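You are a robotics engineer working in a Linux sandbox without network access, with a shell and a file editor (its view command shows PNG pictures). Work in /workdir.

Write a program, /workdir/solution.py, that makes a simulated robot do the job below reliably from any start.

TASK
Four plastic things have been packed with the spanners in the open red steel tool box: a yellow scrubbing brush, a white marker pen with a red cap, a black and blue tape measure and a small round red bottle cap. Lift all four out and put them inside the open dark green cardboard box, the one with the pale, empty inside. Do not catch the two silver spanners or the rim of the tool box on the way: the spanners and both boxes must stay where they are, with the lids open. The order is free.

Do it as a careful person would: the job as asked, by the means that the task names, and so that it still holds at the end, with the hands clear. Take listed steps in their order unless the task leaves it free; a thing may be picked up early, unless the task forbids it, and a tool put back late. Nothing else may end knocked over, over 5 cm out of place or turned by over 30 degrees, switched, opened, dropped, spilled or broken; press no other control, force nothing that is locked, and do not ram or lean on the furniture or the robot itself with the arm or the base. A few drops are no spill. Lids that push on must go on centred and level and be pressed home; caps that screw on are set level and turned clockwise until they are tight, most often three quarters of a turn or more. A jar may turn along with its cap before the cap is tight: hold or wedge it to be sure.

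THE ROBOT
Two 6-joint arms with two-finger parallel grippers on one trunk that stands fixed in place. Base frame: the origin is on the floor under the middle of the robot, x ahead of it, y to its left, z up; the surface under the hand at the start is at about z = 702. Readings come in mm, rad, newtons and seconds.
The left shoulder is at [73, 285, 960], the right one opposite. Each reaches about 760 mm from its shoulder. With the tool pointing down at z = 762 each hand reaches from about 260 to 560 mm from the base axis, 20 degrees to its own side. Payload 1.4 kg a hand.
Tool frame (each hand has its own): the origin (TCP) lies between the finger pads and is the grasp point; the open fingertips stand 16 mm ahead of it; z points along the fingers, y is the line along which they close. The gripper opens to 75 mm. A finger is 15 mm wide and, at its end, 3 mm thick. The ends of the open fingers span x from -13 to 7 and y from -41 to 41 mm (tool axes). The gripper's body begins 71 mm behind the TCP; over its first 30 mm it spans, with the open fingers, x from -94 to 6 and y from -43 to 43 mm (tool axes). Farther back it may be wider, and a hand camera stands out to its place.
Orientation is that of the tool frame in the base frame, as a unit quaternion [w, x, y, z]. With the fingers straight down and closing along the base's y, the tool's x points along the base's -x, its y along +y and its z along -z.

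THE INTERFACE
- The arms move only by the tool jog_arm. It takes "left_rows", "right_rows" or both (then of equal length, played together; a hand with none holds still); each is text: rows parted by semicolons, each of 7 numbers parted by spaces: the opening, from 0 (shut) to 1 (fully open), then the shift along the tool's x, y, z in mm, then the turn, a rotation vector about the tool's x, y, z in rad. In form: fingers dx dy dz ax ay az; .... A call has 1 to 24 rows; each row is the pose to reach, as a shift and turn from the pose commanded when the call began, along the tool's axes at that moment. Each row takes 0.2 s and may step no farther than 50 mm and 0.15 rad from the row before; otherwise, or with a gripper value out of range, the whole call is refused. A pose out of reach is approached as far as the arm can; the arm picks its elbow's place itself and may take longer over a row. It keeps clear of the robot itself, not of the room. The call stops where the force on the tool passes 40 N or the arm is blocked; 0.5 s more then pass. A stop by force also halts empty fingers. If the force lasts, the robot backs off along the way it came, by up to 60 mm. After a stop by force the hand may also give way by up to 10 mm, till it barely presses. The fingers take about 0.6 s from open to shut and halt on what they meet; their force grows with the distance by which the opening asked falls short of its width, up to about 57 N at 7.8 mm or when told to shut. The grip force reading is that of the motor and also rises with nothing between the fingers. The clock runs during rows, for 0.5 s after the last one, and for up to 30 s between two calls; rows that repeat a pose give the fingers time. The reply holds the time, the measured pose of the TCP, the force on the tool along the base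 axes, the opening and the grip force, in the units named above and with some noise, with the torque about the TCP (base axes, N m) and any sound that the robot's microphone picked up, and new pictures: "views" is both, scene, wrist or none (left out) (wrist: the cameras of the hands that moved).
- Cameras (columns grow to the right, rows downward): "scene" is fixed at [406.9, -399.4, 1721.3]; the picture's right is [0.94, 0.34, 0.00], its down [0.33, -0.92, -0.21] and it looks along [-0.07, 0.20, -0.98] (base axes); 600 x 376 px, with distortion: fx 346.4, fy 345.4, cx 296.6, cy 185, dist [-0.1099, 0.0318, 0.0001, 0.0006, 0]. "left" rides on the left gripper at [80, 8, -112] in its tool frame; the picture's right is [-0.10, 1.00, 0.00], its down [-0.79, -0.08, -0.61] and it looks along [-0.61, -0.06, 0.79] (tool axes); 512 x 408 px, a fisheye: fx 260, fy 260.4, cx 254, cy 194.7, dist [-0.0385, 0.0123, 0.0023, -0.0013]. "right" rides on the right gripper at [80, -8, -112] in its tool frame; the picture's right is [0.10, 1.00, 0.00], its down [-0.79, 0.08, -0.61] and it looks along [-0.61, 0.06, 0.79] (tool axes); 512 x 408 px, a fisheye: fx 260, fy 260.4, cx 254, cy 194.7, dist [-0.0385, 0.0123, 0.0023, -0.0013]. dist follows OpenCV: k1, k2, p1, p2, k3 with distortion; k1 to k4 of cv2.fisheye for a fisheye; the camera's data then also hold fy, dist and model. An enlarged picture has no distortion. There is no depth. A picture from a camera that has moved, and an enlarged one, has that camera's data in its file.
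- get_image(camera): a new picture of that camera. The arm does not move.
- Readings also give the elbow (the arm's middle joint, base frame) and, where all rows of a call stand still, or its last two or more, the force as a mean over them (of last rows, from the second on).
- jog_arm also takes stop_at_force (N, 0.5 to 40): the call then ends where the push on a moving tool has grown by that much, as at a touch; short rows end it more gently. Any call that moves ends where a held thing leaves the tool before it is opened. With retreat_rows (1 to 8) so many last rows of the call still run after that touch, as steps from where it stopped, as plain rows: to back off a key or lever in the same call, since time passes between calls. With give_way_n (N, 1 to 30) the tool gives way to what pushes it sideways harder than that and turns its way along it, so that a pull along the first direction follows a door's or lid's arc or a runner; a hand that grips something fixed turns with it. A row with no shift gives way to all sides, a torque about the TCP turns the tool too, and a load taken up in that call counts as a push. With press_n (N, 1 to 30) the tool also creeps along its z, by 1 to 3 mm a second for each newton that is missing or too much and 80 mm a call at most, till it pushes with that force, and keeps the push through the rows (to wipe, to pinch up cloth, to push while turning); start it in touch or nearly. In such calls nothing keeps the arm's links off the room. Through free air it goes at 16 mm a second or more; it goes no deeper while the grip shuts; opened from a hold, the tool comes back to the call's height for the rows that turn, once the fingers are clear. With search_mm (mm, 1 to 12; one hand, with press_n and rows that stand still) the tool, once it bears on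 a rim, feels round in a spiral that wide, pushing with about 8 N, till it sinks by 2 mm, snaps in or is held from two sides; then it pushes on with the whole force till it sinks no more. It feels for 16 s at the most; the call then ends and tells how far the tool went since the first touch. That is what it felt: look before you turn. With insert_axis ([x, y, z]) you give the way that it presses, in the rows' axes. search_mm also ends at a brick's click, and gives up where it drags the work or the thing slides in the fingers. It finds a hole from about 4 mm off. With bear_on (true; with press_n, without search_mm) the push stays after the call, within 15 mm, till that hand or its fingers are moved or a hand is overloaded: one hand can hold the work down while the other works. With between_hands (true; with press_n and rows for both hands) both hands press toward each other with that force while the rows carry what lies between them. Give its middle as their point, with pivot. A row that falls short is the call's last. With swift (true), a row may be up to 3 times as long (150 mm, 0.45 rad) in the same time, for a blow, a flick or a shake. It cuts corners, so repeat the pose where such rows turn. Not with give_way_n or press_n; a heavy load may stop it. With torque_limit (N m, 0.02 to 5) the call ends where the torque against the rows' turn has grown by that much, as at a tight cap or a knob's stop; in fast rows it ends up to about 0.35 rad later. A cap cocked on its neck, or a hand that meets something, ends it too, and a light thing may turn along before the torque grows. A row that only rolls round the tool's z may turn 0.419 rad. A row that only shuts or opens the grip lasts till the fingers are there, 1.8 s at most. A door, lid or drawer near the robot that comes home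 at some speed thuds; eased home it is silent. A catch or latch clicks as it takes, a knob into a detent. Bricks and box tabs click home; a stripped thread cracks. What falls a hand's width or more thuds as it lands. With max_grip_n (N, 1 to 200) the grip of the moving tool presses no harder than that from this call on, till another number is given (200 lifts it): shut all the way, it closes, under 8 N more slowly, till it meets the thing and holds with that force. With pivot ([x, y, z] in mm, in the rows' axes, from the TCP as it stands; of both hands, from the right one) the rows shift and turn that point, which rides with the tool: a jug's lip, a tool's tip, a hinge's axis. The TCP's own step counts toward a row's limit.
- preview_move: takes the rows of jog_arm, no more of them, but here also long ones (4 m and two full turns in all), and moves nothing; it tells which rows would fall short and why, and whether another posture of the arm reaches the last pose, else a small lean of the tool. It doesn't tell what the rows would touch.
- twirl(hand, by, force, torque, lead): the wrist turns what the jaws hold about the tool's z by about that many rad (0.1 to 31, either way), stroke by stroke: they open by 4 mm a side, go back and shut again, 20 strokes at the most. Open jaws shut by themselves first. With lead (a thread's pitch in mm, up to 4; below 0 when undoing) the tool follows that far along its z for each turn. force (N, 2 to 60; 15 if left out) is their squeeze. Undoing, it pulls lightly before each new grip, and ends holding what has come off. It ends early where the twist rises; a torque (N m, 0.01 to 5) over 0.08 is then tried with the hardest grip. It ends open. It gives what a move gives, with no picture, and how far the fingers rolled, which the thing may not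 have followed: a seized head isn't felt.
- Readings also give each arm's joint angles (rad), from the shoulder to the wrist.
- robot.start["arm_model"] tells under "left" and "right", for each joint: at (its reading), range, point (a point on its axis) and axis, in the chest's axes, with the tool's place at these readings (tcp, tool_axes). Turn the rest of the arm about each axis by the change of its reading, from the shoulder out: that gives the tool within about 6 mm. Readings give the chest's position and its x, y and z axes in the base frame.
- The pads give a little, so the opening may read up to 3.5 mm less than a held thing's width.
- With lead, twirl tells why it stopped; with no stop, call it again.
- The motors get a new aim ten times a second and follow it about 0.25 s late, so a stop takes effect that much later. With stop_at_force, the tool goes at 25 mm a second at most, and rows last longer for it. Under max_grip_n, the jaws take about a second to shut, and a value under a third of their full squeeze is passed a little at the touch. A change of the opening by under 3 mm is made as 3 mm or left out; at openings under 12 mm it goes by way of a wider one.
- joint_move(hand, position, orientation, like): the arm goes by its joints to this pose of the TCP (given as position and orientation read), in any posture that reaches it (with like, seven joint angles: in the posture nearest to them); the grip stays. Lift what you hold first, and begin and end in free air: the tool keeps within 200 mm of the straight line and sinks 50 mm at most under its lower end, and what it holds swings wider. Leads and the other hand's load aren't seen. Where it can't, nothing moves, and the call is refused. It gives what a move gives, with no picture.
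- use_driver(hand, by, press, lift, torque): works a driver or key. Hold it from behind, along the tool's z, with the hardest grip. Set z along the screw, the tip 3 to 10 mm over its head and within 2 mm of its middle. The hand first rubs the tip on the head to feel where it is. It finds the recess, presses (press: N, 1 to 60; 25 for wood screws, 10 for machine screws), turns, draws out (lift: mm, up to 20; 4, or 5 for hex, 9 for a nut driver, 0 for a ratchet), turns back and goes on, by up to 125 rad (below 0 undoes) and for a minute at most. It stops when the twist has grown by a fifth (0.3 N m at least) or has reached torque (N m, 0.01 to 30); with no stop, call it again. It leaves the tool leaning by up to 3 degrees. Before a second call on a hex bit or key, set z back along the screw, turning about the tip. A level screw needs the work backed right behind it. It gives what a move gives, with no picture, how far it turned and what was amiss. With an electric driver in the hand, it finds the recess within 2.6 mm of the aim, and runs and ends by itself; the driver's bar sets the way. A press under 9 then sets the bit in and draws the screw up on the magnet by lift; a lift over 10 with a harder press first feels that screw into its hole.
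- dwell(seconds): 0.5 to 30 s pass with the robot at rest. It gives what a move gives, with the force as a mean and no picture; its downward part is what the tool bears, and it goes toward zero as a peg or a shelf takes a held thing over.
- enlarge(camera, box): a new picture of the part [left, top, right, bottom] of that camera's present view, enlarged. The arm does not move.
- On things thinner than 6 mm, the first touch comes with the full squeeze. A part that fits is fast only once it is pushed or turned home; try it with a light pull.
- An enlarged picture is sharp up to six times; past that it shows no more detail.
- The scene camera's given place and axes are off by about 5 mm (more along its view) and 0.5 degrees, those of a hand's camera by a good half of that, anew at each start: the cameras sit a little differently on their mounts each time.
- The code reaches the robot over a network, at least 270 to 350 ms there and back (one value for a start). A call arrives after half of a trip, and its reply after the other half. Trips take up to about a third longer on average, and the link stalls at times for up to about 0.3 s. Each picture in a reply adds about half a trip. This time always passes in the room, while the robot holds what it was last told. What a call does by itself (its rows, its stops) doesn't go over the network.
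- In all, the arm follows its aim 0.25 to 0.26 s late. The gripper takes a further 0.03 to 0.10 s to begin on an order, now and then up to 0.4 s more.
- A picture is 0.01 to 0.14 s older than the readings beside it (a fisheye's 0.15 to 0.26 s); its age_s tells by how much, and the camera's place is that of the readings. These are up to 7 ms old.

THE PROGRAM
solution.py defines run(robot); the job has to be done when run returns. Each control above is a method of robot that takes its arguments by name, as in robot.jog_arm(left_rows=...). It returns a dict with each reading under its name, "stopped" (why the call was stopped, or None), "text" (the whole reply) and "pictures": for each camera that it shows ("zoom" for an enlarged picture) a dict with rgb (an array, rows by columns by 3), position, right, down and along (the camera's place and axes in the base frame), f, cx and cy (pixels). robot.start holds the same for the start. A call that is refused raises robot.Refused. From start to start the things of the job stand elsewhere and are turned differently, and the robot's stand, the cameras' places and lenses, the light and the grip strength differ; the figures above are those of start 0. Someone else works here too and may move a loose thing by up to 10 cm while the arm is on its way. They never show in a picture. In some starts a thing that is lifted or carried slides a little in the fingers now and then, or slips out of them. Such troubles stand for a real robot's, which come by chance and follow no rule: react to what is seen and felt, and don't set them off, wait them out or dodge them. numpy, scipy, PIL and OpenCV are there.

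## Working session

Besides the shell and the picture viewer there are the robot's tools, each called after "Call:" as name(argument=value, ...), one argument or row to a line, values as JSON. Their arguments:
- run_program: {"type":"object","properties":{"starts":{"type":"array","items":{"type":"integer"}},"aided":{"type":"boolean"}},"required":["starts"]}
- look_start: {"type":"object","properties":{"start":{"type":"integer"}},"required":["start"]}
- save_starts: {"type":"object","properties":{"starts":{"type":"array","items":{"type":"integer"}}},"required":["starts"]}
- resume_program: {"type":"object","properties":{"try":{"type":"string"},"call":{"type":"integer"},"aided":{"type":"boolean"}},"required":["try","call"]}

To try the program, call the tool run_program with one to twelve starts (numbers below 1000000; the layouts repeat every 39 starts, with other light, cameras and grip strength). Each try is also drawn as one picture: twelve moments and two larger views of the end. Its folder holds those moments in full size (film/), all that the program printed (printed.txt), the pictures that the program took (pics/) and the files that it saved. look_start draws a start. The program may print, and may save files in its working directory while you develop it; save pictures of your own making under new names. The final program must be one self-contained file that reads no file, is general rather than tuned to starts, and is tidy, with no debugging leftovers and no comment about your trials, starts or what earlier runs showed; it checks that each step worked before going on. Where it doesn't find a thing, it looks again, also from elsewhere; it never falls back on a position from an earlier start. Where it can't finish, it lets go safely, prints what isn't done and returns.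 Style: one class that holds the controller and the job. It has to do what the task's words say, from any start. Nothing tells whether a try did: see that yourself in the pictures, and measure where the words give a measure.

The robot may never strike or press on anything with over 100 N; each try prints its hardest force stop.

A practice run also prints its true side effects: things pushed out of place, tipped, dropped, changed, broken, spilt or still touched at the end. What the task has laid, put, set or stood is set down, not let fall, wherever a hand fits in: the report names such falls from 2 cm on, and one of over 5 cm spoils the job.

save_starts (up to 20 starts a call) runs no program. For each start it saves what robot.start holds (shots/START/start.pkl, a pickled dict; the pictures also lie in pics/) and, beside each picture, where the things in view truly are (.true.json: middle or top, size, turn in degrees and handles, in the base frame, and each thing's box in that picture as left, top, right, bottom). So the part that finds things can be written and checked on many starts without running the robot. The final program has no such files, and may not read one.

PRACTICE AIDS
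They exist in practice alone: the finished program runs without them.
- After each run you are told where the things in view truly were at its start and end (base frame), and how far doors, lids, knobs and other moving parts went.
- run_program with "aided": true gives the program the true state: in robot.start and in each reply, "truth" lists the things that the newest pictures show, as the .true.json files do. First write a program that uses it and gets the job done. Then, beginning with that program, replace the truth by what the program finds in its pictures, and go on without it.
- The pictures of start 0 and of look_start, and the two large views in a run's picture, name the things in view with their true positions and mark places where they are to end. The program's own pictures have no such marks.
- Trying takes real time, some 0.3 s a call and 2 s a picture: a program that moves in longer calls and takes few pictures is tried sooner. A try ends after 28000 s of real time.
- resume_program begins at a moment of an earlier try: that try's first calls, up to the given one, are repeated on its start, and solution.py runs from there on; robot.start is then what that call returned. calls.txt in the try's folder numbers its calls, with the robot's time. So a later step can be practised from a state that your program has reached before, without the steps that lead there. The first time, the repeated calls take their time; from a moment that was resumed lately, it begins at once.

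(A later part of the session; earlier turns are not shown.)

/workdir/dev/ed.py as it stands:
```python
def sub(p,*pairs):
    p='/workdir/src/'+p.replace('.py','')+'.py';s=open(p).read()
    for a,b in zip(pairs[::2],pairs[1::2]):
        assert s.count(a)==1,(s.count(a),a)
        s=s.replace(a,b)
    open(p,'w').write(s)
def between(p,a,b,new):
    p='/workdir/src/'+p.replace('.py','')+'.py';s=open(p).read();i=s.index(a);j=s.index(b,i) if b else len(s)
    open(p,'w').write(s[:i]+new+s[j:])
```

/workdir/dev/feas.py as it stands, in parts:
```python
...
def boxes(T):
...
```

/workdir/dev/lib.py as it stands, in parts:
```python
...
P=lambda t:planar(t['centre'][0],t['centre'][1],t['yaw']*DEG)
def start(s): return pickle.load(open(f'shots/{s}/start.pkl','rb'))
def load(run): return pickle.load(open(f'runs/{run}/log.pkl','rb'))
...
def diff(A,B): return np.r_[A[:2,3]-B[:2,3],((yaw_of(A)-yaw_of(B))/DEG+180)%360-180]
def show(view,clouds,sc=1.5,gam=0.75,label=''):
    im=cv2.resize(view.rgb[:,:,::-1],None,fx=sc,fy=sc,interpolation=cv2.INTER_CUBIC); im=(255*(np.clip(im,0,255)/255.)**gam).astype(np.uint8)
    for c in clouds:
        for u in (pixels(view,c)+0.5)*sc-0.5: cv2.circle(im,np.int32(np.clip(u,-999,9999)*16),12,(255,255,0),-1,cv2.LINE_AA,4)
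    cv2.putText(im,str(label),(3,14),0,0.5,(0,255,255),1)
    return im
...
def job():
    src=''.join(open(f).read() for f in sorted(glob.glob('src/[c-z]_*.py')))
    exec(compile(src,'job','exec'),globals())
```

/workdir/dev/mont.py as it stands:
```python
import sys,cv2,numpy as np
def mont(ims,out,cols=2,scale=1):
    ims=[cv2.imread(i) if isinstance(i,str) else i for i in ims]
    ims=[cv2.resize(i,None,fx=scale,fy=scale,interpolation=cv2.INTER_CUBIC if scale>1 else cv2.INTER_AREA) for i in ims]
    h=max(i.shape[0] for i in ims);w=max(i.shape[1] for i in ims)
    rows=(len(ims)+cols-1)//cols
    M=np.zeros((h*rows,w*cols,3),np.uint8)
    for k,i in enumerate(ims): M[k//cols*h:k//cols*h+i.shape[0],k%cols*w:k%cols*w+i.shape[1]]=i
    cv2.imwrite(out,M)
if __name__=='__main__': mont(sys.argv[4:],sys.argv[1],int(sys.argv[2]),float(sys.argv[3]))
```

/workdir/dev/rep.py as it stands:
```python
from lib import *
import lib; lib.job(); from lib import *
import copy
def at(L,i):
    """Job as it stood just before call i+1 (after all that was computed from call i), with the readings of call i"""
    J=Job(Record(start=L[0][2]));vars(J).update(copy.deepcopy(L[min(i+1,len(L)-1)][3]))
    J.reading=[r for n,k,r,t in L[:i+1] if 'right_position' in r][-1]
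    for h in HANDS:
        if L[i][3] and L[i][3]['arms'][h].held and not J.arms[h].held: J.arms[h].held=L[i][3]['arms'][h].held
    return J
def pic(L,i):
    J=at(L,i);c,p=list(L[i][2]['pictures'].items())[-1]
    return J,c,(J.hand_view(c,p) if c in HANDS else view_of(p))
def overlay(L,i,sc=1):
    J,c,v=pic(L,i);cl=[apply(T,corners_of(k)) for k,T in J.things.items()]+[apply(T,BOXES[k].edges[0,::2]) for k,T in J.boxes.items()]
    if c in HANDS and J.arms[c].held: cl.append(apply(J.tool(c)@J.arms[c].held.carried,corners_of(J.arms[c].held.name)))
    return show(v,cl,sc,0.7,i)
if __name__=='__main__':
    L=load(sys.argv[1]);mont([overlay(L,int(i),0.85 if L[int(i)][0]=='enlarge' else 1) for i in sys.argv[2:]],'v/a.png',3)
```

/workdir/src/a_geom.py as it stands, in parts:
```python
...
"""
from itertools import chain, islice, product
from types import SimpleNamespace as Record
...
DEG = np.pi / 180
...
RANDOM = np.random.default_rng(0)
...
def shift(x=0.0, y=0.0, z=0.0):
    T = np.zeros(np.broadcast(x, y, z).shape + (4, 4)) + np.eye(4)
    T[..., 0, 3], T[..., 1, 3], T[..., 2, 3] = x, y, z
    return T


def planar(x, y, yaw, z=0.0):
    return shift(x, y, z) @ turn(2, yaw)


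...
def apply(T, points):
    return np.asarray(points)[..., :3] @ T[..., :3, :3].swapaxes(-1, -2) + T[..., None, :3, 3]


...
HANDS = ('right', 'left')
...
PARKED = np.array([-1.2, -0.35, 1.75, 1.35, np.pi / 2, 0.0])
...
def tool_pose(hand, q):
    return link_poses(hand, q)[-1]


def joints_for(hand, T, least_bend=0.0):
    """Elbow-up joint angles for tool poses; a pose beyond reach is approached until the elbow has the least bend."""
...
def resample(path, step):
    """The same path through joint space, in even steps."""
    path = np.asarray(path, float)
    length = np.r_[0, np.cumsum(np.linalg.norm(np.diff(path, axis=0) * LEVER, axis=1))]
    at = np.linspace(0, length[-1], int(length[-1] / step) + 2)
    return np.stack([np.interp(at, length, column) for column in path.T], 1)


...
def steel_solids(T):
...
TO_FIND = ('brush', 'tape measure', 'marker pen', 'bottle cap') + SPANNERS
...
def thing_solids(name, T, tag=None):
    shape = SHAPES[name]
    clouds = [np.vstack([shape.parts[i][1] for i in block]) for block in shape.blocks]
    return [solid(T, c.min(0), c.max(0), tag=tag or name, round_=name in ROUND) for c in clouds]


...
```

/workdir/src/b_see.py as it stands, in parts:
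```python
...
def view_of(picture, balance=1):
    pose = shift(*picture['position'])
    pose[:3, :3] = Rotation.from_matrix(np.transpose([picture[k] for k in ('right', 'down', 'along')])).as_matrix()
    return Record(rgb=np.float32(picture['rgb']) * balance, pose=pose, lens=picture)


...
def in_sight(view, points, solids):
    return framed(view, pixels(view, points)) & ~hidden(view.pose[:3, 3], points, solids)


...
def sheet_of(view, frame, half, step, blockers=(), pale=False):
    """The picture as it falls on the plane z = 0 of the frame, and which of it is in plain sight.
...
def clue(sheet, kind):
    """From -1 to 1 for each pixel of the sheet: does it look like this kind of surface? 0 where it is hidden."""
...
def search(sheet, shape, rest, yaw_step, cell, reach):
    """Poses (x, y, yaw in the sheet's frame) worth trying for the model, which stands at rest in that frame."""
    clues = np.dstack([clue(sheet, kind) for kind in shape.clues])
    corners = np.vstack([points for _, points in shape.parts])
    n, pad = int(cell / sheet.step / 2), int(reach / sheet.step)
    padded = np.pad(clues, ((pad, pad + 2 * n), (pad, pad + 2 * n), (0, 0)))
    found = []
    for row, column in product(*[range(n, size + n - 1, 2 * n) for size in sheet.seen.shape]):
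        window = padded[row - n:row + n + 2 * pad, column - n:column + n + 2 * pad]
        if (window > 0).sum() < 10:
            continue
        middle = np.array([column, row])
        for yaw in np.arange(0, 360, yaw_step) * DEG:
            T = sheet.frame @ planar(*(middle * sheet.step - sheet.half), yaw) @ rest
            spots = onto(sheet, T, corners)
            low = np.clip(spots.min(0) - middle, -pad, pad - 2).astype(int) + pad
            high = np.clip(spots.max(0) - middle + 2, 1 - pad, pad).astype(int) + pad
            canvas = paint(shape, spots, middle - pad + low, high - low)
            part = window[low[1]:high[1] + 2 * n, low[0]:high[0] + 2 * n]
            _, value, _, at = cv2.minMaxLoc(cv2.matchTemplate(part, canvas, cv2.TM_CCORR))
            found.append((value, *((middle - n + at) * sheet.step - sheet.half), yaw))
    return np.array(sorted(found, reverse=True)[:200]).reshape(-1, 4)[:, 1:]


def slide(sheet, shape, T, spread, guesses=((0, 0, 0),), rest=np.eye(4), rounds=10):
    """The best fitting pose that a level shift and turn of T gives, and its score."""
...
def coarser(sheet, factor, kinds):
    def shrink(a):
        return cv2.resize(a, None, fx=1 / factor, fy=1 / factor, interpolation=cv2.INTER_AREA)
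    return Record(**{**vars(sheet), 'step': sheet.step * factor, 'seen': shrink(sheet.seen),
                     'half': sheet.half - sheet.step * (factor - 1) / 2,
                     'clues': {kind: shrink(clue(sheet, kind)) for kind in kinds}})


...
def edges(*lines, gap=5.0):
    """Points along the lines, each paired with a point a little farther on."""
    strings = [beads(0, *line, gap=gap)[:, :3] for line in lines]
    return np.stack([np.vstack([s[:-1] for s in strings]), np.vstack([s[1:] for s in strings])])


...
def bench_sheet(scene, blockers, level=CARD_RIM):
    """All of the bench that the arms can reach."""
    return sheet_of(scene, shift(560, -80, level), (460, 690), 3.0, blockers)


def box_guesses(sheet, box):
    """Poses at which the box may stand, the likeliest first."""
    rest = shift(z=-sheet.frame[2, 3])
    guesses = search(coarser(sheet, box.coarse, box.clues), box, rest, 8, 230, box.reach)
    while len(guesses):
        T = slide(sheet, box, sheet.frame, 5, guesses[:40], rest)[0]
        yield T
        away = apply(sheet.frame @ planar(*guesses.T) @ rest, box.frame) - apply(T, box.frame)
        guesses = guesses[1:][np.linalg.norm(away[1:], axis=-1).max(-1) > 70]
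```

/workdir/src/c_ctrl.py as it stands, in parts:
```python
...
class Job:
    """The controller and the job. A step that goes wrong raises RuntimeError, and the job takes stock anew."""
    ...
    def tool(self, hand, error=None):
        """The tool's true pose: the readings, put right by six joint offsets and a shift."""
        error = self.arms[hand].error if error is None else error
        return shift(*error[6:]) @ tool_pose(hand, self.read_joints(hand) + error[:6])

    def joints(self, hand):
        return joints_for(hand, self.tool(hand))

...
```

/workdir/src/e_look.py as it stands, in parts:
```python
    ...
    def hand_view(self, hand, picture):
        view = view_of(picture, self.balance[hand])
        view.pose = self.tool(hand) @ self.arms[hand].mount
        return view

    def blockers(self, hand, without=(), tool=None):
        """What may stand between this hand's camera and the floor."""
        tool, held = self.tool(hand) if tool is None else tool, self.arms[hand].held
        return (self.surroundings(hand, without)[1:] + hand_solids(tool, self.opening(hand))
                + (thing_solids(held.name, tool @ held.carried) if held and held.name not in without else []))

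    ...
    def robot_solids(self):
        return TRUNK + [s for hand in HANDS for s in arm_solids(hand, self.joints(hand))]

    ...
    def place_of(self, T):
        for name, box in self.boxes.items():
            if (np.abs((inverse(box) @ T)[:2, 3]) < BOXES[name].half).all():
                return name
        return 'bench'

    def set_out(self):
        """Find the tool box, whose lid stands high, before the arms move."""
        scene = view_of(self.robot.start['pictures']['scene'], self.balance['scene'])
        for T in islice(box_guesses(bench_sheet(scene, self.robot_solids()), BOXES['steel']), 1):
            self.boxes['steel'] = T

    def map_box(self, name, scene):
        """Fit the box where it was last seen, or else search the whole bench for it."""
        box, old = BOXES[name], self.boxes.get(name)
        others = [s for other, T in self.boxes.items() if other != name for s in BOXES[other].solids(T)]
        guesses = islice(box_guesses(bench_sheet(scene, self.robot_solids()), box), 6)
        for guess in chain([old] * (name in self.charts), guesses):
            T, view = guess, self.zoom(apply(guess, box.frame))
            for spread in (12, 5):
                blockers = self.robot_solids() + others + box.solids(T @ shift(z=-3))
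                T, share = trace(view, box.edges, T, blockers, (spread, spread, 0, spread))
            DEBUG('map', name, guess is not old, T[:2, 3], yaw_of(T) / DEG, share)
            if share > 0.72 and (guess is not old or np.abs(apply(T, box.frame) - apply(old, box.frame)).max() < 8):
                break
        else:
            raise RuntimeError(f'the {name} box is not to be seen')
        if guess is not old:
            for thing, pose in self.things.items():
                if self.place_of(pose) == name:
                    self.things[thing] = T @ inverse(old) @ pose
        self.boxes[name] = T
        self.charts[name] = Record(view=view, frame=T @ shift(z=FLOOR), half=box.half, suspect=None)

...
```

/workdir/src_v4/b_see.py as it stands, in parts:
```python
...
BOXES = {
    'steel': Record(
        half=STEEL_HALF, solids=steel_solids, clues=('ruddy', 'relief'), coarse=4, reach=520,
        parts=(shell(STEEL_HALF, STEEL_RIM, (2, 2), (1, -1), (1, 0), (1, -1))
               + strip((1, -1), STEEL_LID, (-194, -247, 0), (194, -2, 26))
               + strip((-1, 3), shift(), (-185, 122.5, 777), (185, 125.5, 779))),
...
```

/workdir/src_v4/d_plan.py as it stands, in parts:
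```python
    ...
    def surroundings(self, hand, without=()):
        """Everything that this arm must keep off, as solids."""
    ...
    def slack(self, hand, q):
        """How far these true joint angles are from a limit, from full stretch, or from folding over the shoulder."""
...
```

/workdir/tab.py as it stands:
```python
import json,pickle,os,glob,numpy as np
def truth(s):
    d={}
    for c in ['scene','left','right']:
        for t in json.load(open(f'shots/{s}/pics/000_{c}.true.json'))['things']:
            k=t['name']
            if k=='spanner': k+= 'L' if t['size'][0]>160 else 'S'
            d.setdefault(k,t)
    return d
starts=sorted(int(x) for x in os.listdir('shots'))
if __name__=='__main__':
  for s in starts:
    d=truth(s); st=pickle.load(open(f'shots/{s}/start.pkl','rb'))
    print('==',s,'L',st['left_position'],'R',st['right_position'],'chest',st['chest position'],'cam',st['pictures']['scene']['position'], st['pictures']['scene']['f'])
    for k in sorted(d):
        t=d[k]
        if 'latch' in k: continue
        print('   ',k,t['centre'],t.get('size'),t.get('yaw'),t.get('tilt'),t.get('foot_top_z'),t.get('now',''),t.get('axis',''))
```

View /workdir/v/a.png

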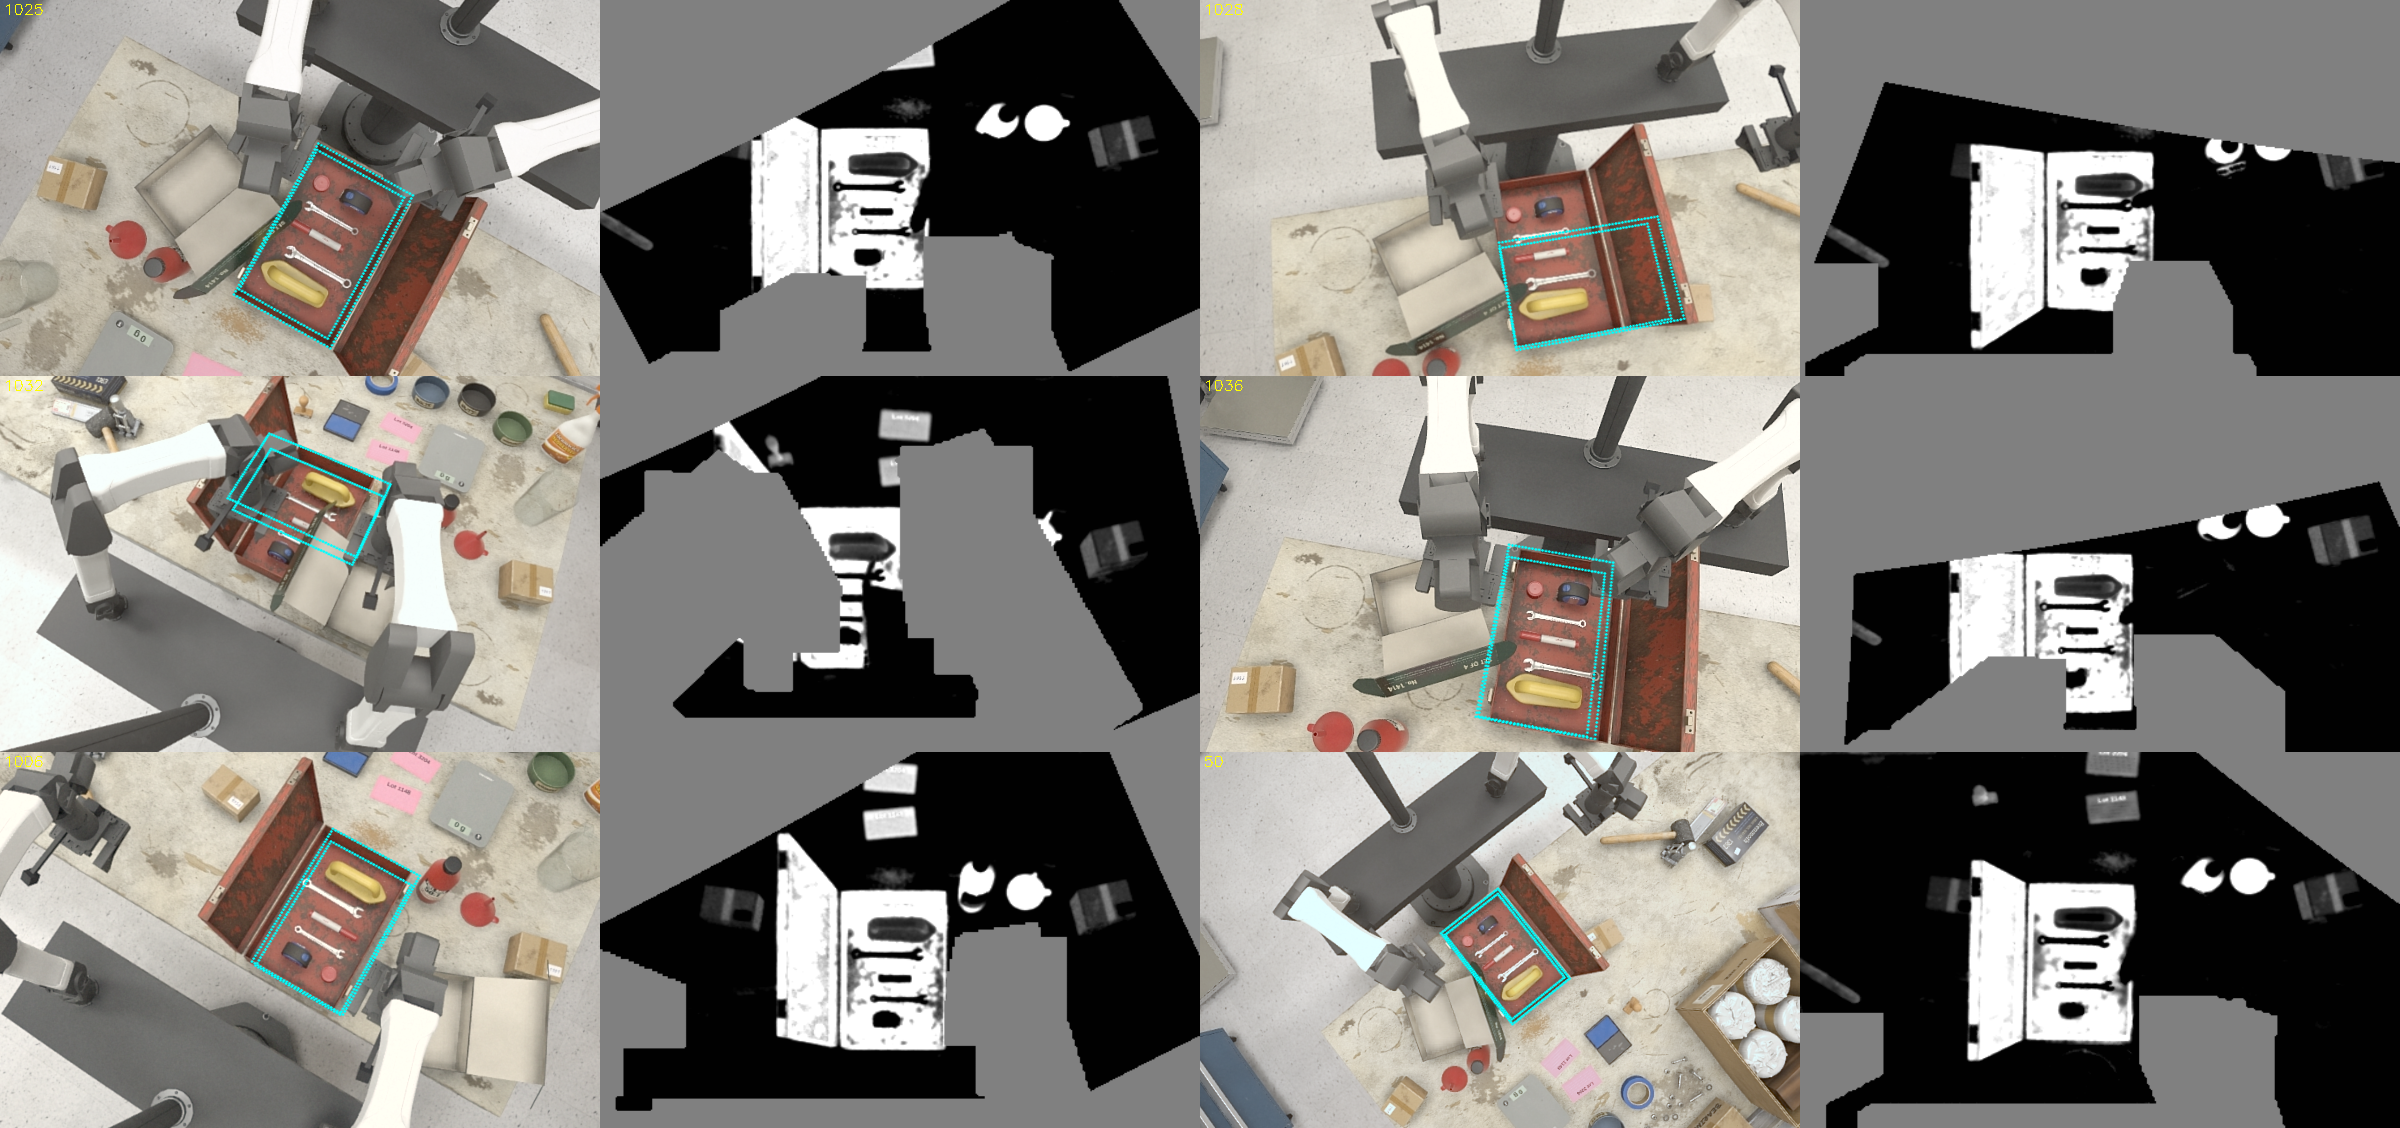

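```bash
cd /workdir && cat > /tmp/t1.py <<'E'
from lib import *
import lib; lib.job(); from lib import *
print(tool_pose('right',PARKED))
R=[]
for s in starts:
    T=truth(s);J=Job(Record(start=start(s)));S=P(T['red tool box'])
    row=[s]
    for h in HANDS:
        room=J.room(h,75,steel_solids(S));q=J.joints(h);t=J.tool(h)
        up=joints_for(h,shift(z=np.linspace(0,max(1075-t[2,3],1),12))@t)
        line=resample([up[-1],PARKED],10)
        row+=[t[2,3],room(q).min(),room(up).min(),J.slack(h,up).min()*100,room(line).min()]
    R.append(row)
R=np.array(R);print(R.min(0),R.max(0),sep='\n');print(R[(R[:,[3,5,8,10]]<30).any(1)])
E
./py /tmp/t1.py
```

```text
[[  -0.3    0.9    0.1  136.7]
 [   0.9    0.4   -0.4 -497.4]
 [  -0.4    0.    -0.9 1069.9]
 [   0.     0.     0.     1. ]]
[  0.  963.5  60.   60.  -49.7  60.  961.3   1.    1.  -43.7  29.9]
[1040.  1028.    60.    60.   -16.4   60.  1021.6   60.    60.   -16.5   60. ]
[[   0.   989.    60.    60.   -16.9   60.   965.9   20.7   20.7  -36.2   33.8]
 [   1.   964.3   60.    60.   -22.3   60.   964.2   10.    10.   -26.6   40.6]
 [   5.   964.1   60.    60.   -17.6   60.   965.1    7.6    7.6  -24.1   48.6]
 [   9.  1020.7   60.    60.   -20.    60.  1021.1   18.4   18.4  -24.4   39.6]
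 [  11.  1007.8   60.    60.   -17.9   60.   988.7   28.6   28.6  -26.7   39.7]
 [  14.   995.1   60.    60.   -17.8   60.   990.9   19.    19.   -33.6   32.3]
 [  15.  1018.5   60.    60.   -18.6   60.   964.4   21.3   21.3  -24.2   38. ]
 [  17.   964.4   60.    60.   -19.2   60.   968.5   12.1   12.1  -26.1   30.7]
 [  18.  1022.    60.    60.   -17.    60.   967.2   12.8   12.8  -26.4   34.1]
 [  19.  1020.1   60.    60.   -19.8   60.  1021.2   25.6   25.6  -26.3   38.6]
 [  27.   995.9   60.    60.   -21.8   60.   965.1   22.3   22.3  -29.6   42.4]
 [  29.   964.6   60.    60.   -22.5   60.   965.5   13.    13.   -43.7   41.6]
 [  35.  1012.4   60.    60.   -17.5   60.   961.5   19.4   19.4  -31.4   32.8]
 [1005.   964.4   60.    60.   -18.5   60.   963.4    3.9    3.9  -24.4   48.4]
 [1007.  1010.5   60.    60.   -19.7   60.   967.     9.7    9.7  -20.7   31.7]
 [1008.   964.3   60.    60.   -28.9   60.   964.9    9.4    9.4  -23.    41.5]
 [1012.   963.6   60.    60.   -16.9   60.   970.6    5.8    5.8  -36.4   31.7]
 [1013.   964.7   60.    60.   -22.7   60.   965.1    2.2    2.2  -29.3   31.2]
 [1015.   964.3   60.    60.   -24.9   60.   964.6   16.1   16.1  -27.3   40.9]
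 [1016.  1017.9   60.    60.   -18.2   60.   966.1   17.7   17.7  -28.2   32.2]
 [1022.   964.8   60.    60.   -24.2   60.   964.1   19.9   19.9  -20.7   60. ]
 [1025.   965.    60.    60.   -23.2   60.   965.9   25.8   25.8  -26.6   39.9]
 [1027.   964.7   60.    60.   -22.3   60.   970.8    7.6    7.6  -39.    32.3]
 [1029.  1027.3   60.    60.   -18.6   60.   966.1    1.     1.   -32.8   31.2]
 [1031.   996.4   60.    60.   -17.4   60.   973.1   12.2   12.2  -23.1   29.9]
 [1034.   965.2   60.    60.   -24.3   60.   986.8    6.2    6.2  -22.    47.9]
 [1036.   996.2   60.    60.   -20.    60.   966.4   29.3   29.3  -28.    41.7]
 [1038.  1024.3   60.    60.   -18.9   60.   966.4    9.4    9.4  -26.2   46.5]
 [1040.   964.2   60.    60.   -18.2   60.   968.5    7.7    7.7  -35.6   32.1]]
```

```bash
cd /workdir && cat > /tmp/e.py <<'E'
from ed import *
between('b_see','def box_guesses(',None,'''def box_guesses(box, sheet, *witnesses):
    """Poses at which the box may stand, the likeliest first. The witnesses are rougher sheets that have a vote."""
    rest, found = shift(z=-sheet.frame[2, 3]), []
    guesses = search(coarser(sheet, box.coarse, box.clues), box, rest, 8, 230, box.reach)
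    while len(guesses) and len(found) < 8:
        near = np.vstack([guesses[0], guesses[0] + RANDOM.normal(size=(200, 3)) * [16, 16, 3 * DEG]])
        T, value = slide(sheet, box, sheet.frame, 5, near, rest)
        found.append((value + sum(slide(witness, box, T, 10, rounds=5)[1] for witness in witnesses), T))
        frames = apply(sheet.frame @ planar(*guesses.T) @ rest, box.frame)
        guesses = guesses[np.linalg.norm(frames - frames[0], axis=-1).max(-1) > 70]
    for _, T in sorted(found, key=lambda pair: -pair[0]):
        yield T
''')
sub('e_look','''        for T in islice(box_guesses(bench_sheet(scene, self.robot_solids()), BOXES['steel']), 1):
            self.boxes['steel'] = T
''','''        sheets = [bench_sheet(self.hand_view(hand, self.robot.start['pictures'][hand]), self.blockers(hand))
                  for hand in HANDS]
        for T in box_guesses(BOXES['steel'], bench_sheet(scene, self.robot_solids()), *sheets):
            self.boxes.setdefault('steel', T)
''','''        guesses = islice(box_guesses(bench_sheet(scene, self.robot_solids()), box), 6)
''','''        guesses = box_guesses(box, bench_sheet(scene, self.robot_solids()))
''')
sub('a_geom','chain, islice, product','chain, product')
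E
./py /tmp/e.py && cat > dev/t_boxes.py <<'E'
"""rank of the true green box among the guesses, at saved starts (arms not parked)"""
from lib import *
import lib; lib.job(); from lib import *
from multiprocessing import Pool
def one(s):
    T=truth(s);J=Job(Record(start=start(s)));out=[];t=time.time()
    J.set_out();e=diff(J.boxes['steel'],P(T['red tool box']));t=time.time()-t
    v=view_of(J.robot.start['pictures']['scene'],J.balance['scene']);sh=bench_sheet(v,J.robot_solids())
    for k,n in (('card','green brake pad box'),('steel','red tool box')):
        if n not in T: out.append('?');continue
        for i,G in enumerate(box_guesses(BOXES[k],sh)):
            d=diff(G,P(T[n]))
            if np.abs(d[:2]).max()<22 and abs(d[2])<6: out.append(i);break
        else: out.append('X')
    return s,out,e,t
with Pool(2) as p:
    for s,o,e,t in p.imap(one,[int(a) for a in sys.argv[1:]] or starts):
        if any(o) or np.abs(e*[1,1,5]).max()>14: print(s,s%39,o,e,round(t),flush=True)
E
time ./py dev/t_boxes.py
```

```text
1 1 [5, 0] [10.8 -5.8  0.1] 4
2 2 ['X', 0] [-10.9  -1.    0. ] 4
5 5 [0, 0] [-11.5 -18.3  -0.1] 3
9 9 ['X', 0] [ 2.9 -5.8  0. ] 3
21 21 ['X', 0] [ 1.8  7.2 -0.1] 3
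22 22 ['X', 0] [-3.9 14.5  0. ] 3
23 23 [0, 0] [17.7  3.7 -0.5] 3
26 26 [1, 0] [-2.3 -3.3  0.7] 4
33 33 [0, 'X'] [ 16.1 140.6 167.1] 4
50 11 [0, 0] [  5.6 -14.3  -0.1] 4
1002 27 [1, 0] [ 1.9 -4.9 -0.1] 3
1006 31 [0, 0] [-14.7  -2.8  -0. ] 3
1008 33 ['X', 0] [-9.3  4.2  0.9] 3
1011 36 [0, 'X'] [ 66.7 102.3  88.9] 3
1012 37 [2, 0] [-12.9   3.1   0.2] 3
1013 38 ['X', 0] [-2.4 15.4 -0. ] 4
1015 1 ['X', 0] [-6.4 -5.9  0.2] 4
1016 2 [0, 0] [-16.4  -1.6   0.1] 3
1028 14 [0, 0] [  1.7 -17.4  -0. ] 3
1032 18 [0, 'X'] [ 38.   56.  117.1] 4
1039 25 [0, 0] [-16.4  14.2   0.1] 4
real	5m58.856s
user	11m4.118s
sys	0m3.871s
```

```bash
cd /workdir && cat > /tmp/t1.py <<'E'
from lib import *
import lib; lib.job(); from lib import *
ims=[]
for s in (33,1011,1032):
    T=truth(s);J=Job(Record(start=start(s)))
    v=view_of(J.robot.start['pictures']['scene'],J.balance['scene']);sh=bench_sheet(v,J.robot_solids())
    vs=[v]+[J.hand_view(hand, J.robot.start['pictures'][hand]) for hand in HANDS]
    sheets = [sh]+[bench_sheet(vs[1+i], J.blockers(hand)) for i,hand in enumerate(HANDS)]
    b=BOXES['steel'];G=list(box_guesses(b,*sheets))
    tr=P(T['red tool box'])
    for g in [tr]+G[:4]: print(s,diff(g,tr),[int(slide(x,b,g,10)[1]) for x in sheets])
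    for v in vs: ims.append(cv2.resize(show(v,[apply(tr,b.edges[0])],1,0.7,s),(512,376)))
mont(ims,'v/a.png',3)
E
./py /tmp/t1.py
```

```text
33 [0. 0. 0.] [67509, 65753, 83617]
33 [ 13.7 140.6 167.3] [63517, 56724, 46389]
33 [115.8 139.2 125.5] [50169, 55604, 53639]
33 [-27.2 106.9 -90.7] [55067, 51657, 48965]
33 [-39.   82.9 -82.8] [51230, 51000, 46289]
1011 [0. 0. 0.] [99893, 36564, 109092]
1011 [ 66.5 117.6  90.1] [80847, 18596, 86135]
1011 [-34.2 116.6 -93.6] [80509, 33331, 58317]
1011 [ -14.   112.6 -102.6] [80567, 34380, 58349]
1011 [  1.6 175.1 174.2] [76274, 31684, 41844]
1032 [0. 0. 0.] [13832, 55840, 88545]
1032 [-3.6 41.  -5.6] [14113, 49840, 79702]
1032 [ 36.9  54.1 116.7] [13335, 65166, 71809]
1032 [ 36.2  57.  117.9] [15944, 65032, 71816]
1032 [62.  91.8 90.3] [17897, 56687, 60969]
```

View /workdir/v/a.png

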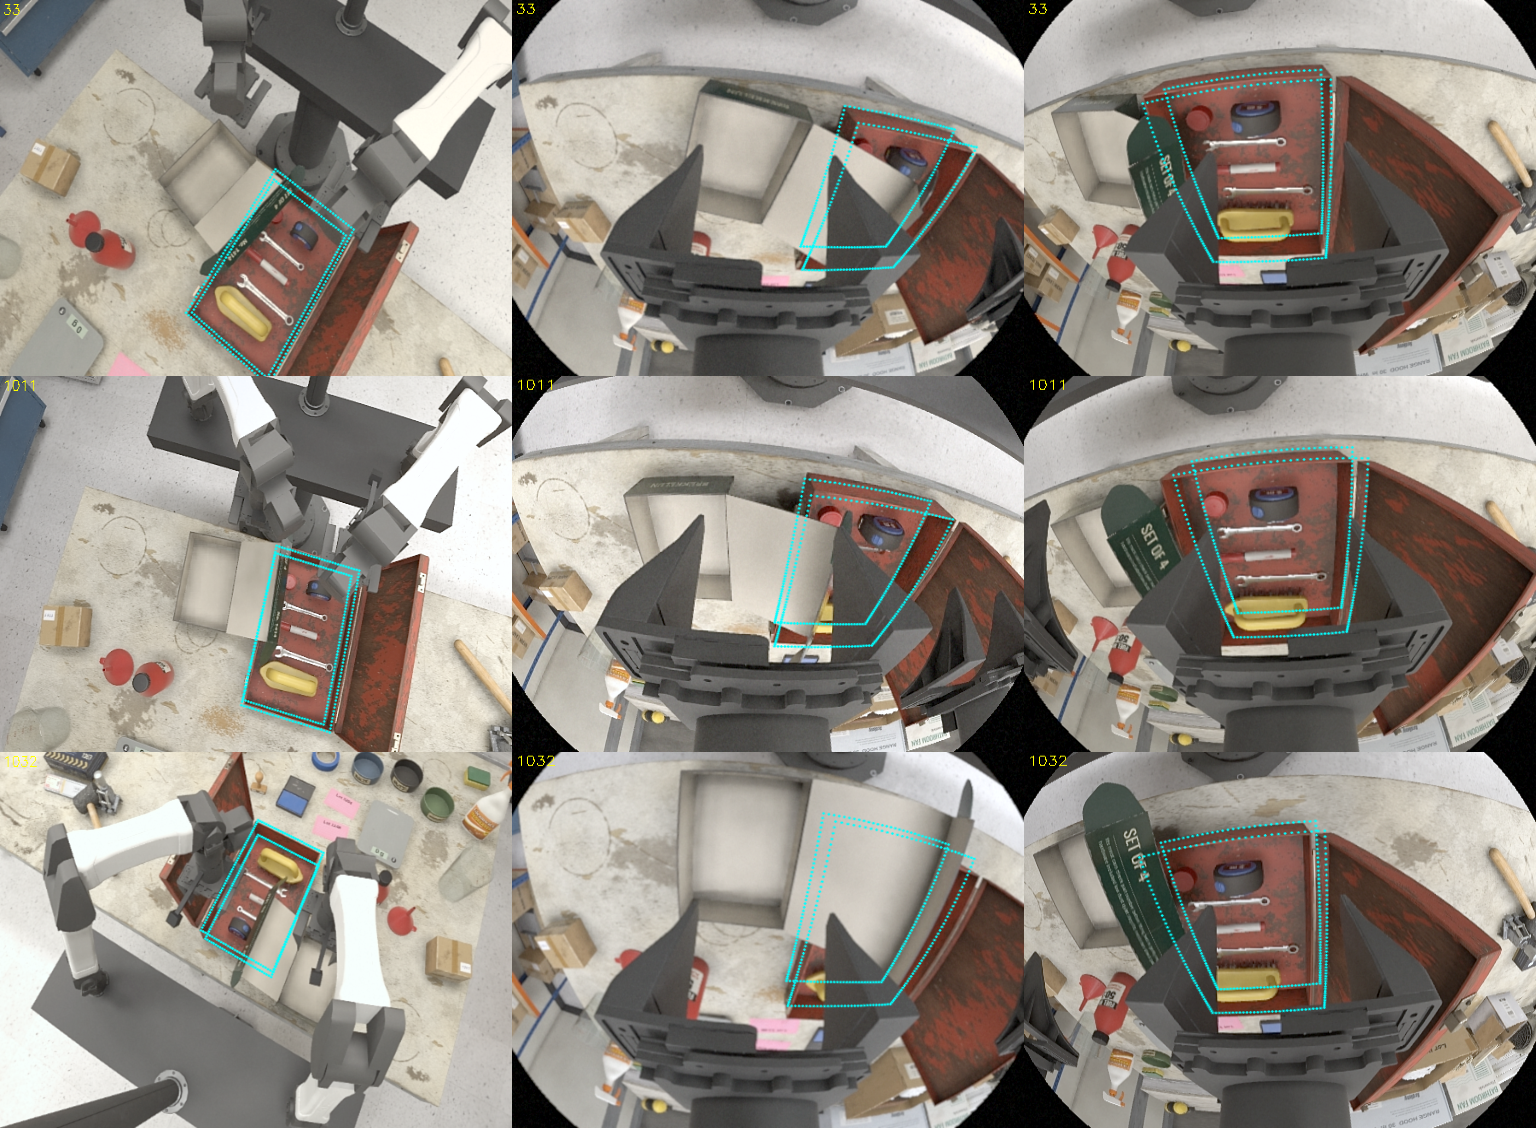

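```bash
cd /workdir && cat > /tmp/e.py <<'E'
from ed import *
sub('b_see','[:200]).reshape','[:600]).reshape','len(found) < 8:','len(found) < 24:','''    for _, T in sorted(found, key=lambda pair: -pair[0]):''','''    for _, T in sorted(found, key=lambda pair: -pair[0])[:8]:''')
E
./py /tmp/e.py; time ./py dev/t_boxes.py 33 1011 1032 1028 1036 1025 50 1 26 1002 1012 1033
```

```text
1032 18 [0, 'X'] [-3.3 38.5 -4.8] 8
1028 14 [0, 0] [  2.4 -17.5   0. ] 7
50 11 [0, 0] [  3.7 -14.1   0. ] 6
1 1 ['X', 0] [10.7 -6.3 -0. ] 10
26 26 [1, 0] [-2.3 -3.3  0.7] 7
1002 27 [2, 0] [ 3.7 -4.8 -0.1] 5
1012 37 [5, 0] [-13.4   2.8   0.2] 7
real	1m41.714s
user	3m3.042s
sys	0m0.646s
```

```bash
cd /workdir && cat > /tmp/e.py <<'E'
from ed import *
between('b_see','def box_guesses(',None,'''def box_guesses(box, *sheets):
    """Poses at which the box may stand, the likeliest first. All sheets but the first have half a vote."""
    frame, found = sheets[0].frame, []
    rest = shift(z=-frame[2, 3])
    guesses = search(coarser(sheets[0], box.coarse, box.clues), box, rest, 8, 230, box.reach)
    while len(guesses) and len(found) < 24:
        near = np.vstack([guesses[0], guesses[0] + RANDOM.normal(size=(200, 3)) * [16, 16, 3 * DEG]])
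        poses, votes = zip(*[slide(sheet, box, frame, 5, near, rest, 8) for sheet in sheets])
        votes = np.array(votes) / np.where(np.arange(len(votes)), 2, 1)
        found.append((votes.sum(), poses[votes.argmax()]))
        outlines = apply(frame @ planar(*guesses.T) @ rest, box.frame)
        guesses = guesses[np.linalg.norm(outlines - outlines[0], axis=-1).max(-1) > 70]
    for _, T in sorted(found, key=lambda pair: -pair[0])[:8]:
        yield T
''')
E
./py /tmp/e.py; time ./py dev/t_boxes.py 33 1011 1032 1028 1036 1025 50 1 26 1002 1012 1033; cat runs/012_start75/debug.txt | head -30
```

```text
1032 18 [0, 'X'] [ -3.9 -23.2  -0.1] 9
1028 14 [0, 0] [7.  0.7 3.6] 8
50 11 [0, 0] [  7.3 -14.3  -0.1] 7
1 1 [7, 0] [-3.3  8.1 -2. ] 7
26 26 [1, 0] [ 8.4 11.5 -0.2] 8
1002 27 [2, 0] [ 2.  -5.  -0.1] 8
1012 37 [4, 0] [-13.3   3.2   0.2] 8
1033 19 [0, 0] [-43.3   8.5   3.7] 8
[4 14s] map card 1 [ 454.1 -176.6] 4.79 0.97
[5 14s] map steel 1 [510.3 118. ] -0.03 0.98
[5 14s] bottle [ 710.  -254.3] 5955.17
[5 14s] found brush steel [619.6 100.8 705. ] -90.25 1.0
[5 14s] found tape measure steel [387.8 138.8 705. ] -89.83 1.0
[5 14s] found marker pen steel [500.   98.2 714.2] -90.14 1.0
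[5 14s] found bottle cap steel [388.5  46.8 716. ] -9.67 1.0
[5 14s] found long spanner steel [563.5 136.6 705. ] -90.02 1.0
[5 14s] found short spanner steel [448.6 108.3 705. ] -90.15 1.0
[5 14s] pack [('mark', 23.2), ('bott', 29.6), ('brus', 23.4), ('tape', 17.6)] 99.76
[5 14s] move marker pen left 17.36 23.25 width 16.5 to [ 436.8 -171.3  714.2]
[6 14s] fingers [-3.1  2.  -1.1] 0.93
[7 52s] register 429 [ 9.4 17.  -1.9]
[9 74s] register 278 [-0.6 -7.1  2.1]
[9 74s] recheck brush 1.0 0.97 0.98 [ 3.3 -2.9]
[9 74s] recheck tape measure 1.0 0.62 0.67 [ 0.6 -3.3]
[9 74s] recheck marker pen 1.0 0.77 0.77 [-0. -1.]
[9 74s] recheck bottle cap 1.01 0.85 0.88 [-0.3  1.1]
[10 78s] register 478 [ 2.  -0.7  0.4]
[10 78s] recheck brush 0.87 0.96 0.97 [5.1 1.3]
[10 78s] recheck tape measure 1.0 0.52 0.62 [ 1.1 -2.5]
[10 78s] recheck marker pen 0.87 0.76 0.75 [-0.1 -0.6]
[10 78s] recheck bottle cap 1.0 0.61 0.65 [-0.9  2.9]
[11 82s] register 462 [0.6 0.8 0.4]
[11 82s] recheck brush 0.5 0.88 0.89 [3.5 3.4]
[11 82s] recheck tape measure 0.89 0.45 0.58 [-2. -4.]
[11 82s] recheck marker pen 1.0 0.5 0.52 [ 0.  -1.2]
[11 82s] recheck bottle cap 1.0 0.03 0.13 [-1.5  6.3]
[13 88s] grip marker pen 15.6 [-0.5 -0.6 -1.5]
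[15 97s] box [-1.  -7.7  8.7] 0.93
real	1m22.054s
user	2m36.652s
sys	0m0.384s
```

```bash
cd /workdir && cat > /tmp/e.py <<'E'
from ed import *
sub('b_see','''All sheets but the first have half a vote."""''','''The first sheet places it unless it shows little."""''',
'''        votes = np.array(votes) / np.where(np.arange(len(votes)), 2, 1)
        found.append((votes.sum(), poses[votes.argmax()]))
''','''        found.append((sum(votes), poses[np.argmax([4 * votes[0], *votes[1:]])]))
''')
E
./py /tmp/e.py; grep -n "bottle cap" runs/012_start75/debug.txt | sed -n 5,40p | cut -c1-110; grep -n "enlarge" runs/012_start75/calls.txt | head -20 | cut -c1-60
```

```text
37:[25 118s] recheck bottle cap 0.81 0.44 0.45 [ 0.1 -0.1]
41:[25 118s] found bottle cap steel [388.5  46.5 716. ] -11.43 1.0
48:[31 154s] recheck bottle cap 0.79 0.73 0.84 [-1.7  2.5]
60:[45 188s] recheck bottle cap 0.81 0.26 0.26 [0. 0.]
62:[45 188s] found bottle cap steel [390.4  52.3 725. ] -171.8 0.0
63:[45 188s] drag bottle cap left 1.44 4.98 [-6.9 39.4] [28.3 21.2]
66:[47 206s] recheck bottle cap 1.0 0.78 0.83 [-2.3 -2.6]
68:[48 209s] recheck bottle cap 1.0 0.76 0.79 [-1.  -4.6]
76:[57 227s] found bottle cap steel [389.4  52.3 725. ] 7.65 0.0
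77:[57 227s] drag bottle cap left 1.41 5.04 [-6.9 39.4] [28.3 21.3]
79:[59 241s] recheck bottle cap 1.01 0.79 0.83 [-0.6 -2.3]
81:[60 244s] recheck bottle cap 1.0 0.77 0.79 [-1.  -3.6]
89:[69 263s] found bottle cap steel [390.   51.9 725. ] -174.16 0.0
90:[69 263s] drag bottle cap left 1.44 5.12 [-6.9 39.4] [28.3 21.2]
92:[71 278s] recheck bottle cap 1.0 0.77 0.83 [-2.3 -1.8]
94:[72 280s] recheck bottle cap 1.0 0.77 0.82 [-1.8 -2.9]
102:[81 298s] found bottle cap steel [389.5  53.1 725. ] -177.07 0.0
103:[81 298s] drag bottle cap left 1.93 5.37 [-11.3  64. ] [28.2  7.1]
106:[84 318s] recheck bottle cap 1.0 0.76 0.8 [-1.6 -3.2]
108:[85 321s] recheck bottle cap 1.0 0.74 0.81 [-0.7 -3.4]
116:[93 341s] found bottle cap steel [388.5  52.5 725. ] -170.3 0.0
131:[110 404s] recheck bottle cap 1.0 0.58 0.65 [ 1.  -0.3]
136:[113 427s] recheck bottle cap 1.0 0.83 0.82 [ 1.2 -2.8]
139:[114 430s] recheck bottle cap 0.99 0.87 0.85 [-0.6 -2.3]
151:[128 462s] recheck bottle cap 1.0 0.42 0.45 [0.6 0.4]
153:[128 462s] found bottle cap steel [389.   52.6 725. ] -179.96 0.0
154:[128 462s] drag bottle cap left 2.62 13.7 [15.6 88.6] [28.3  0. ]
156:[130 482s] recheck bottle cap 1.0 0.79 0.82 [-1.7 -1.5]
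158:[131 485s] recheck bottle cap 0.98 0.77 0.79 [-2. -3.]
166:[141 509s] found bottle cap steel [389.1  52.9 725. ] -178.96 0.0
167:[141 509s] drag bottle cap left 2.62 13.7 [15.6 88.6] [28.2  0. ]
169:[144 528s] recheck bottle cap 1.0 0.8 0.83 [-1.5 -2.1]
171:[145 530s] recheck bottle cap 1.0 0.77 0.79 [-1.2 -3. ]
179:[156 554s] found bottle cap steel [388.9  52.7 725. ] -173.57 0.0
180:[156 554s] drag bottle cap left 2.63 13.6 [15.6 88.6] [28.2  0. ]
182:[158 569s] recheck bottle cap 1.0 0.78 0.81 [-0.3 -2.4]
4:4 19.2 s enlarge
5:5 22.2 s enlarge
24:24 119.3 s enlarge
25:25 120.3 s enlarge
44:44 189.0 s enlarge
45:45 190.1 s enlarge
56:56 228.1 s enlarge
57:57 228.9 s enlarge
68:68 263.6 s enlarge
69:69 264.6 s enlarge
80:80 299.2 s enlarge
81:81 300.3 s enlarge
92:92 342.1 s enlarge
93:93 343.1 s enlarge
109:109 405.3 s enlarge
110:110 406.3 s enlarge
127:127 463.4 s enlarge
128:128 464.3 s enlarge
140:140 509.8 s enlarge
141:141 510.7 s enlarge
```

```bash
cd /workdir && cat > dev/capset.py <<'E'
"""collect steel zooms & hand views with believed poses -> v/capset.pkl"""
from rep import *
out=[]
for d in sorted(glob.glob('runs/01[012]_*')):
    run=d[5:];L=load(run)
    z=[i for i in range(1,len(L)-1) if L[i][0]=='enlarge' and L[i-1][0]=='enlarge' and L[i+1][0]!='enlarge']
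    good=None
    for i in z:
        J=at(L,i)
        if 'steel' not in J.boxes or 'bottle cap' not in J.things or J.place_of(J.things['bottle cap'])!='steel': continue
        out.append(Record(run=run,i=i,cam='scene',pic=L[i][2]['pictures']['zoom'],bal=J.balance['scene'],things=J.things,steel=J.boxes['steel'],fix=J.robot_solids()+J.surroundings(None,TO_FIND)[1:],pose=None))
    for i in range(1,len(L)-1):
        if L[i][0]=='jog_arm' and L[i][2].get('pictures'):
            J,c,v=pic(L,i)
            if 'bottle cap' not in J.things or J.place_of(J.things['bottle cap'])!='steel' or J.arms[c].held: continue
            p=J.things['bottle cap'][:3,3][None]
            if in_sight(v,p,J.blockers(c,('bottle cap',)))[0]:
                out.append(Record(run=run,i=i,cam=c,pic=L[i][2]['pictures'][c],bal=J.balance[c],things=J.things,steel=J.boxes['steel'],fix=J.blockers(c,TO_FIND),pose=v.pose))
pickle.dump(out,open('v/capset.pkl','wb'));print(len(out),sum(o.cam=='scene' for o in out))
E
time ./py dev/capset.py; cat > dev/t_cap.py <<'E'
from lib import *
S=pickle.load(open('v/capset.pkl','rb'))
def vw(o):
    v=view_of(o.pic,o.bal)
    if o.pose is not None: v.pose=o.pose
    return v
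def sheet(o,name='bottle cap'):
    known=[s for k,T in o.things.items() if k!=name for s in thing_solids(k,T)]
    return sheet_of(vw(o),shift(*o.things[name][:2,3],716),(80,80),1.0,o.fix+known)
def tile(o):
    sh=sheet(o);a=np.uint8(np.clip(sh.rgb[30:130,30:130,::-1],0,255));c=np.uint8(np.repeat(clue(sh,'red')[30:130,30:130,None]*127+128,3,2))
    im=np.hstack([a,c]);cv2.putText(im,o.run[9:]+' '+str(o.i),(2,10),0,0.35,(0,255,255),1);return im
if __name__=='__main__':
    sel=[o for o in S if (o.cam=='scene')==(sys.argv[1]=='scene')]
    sel=[o for o in sel if o.things['bottle cap'][2,2]>0.9 or o.i<60]
    sel=sel[::max(len(sel)//80,1)][:88]
    mont([tile(o) for o in sel],'v/a.png',8)
E
./py dev/t_cap.py scene
```

```text
326 122
real	0m53.834s
user	0m23.581s
sys	0m30.309s
```

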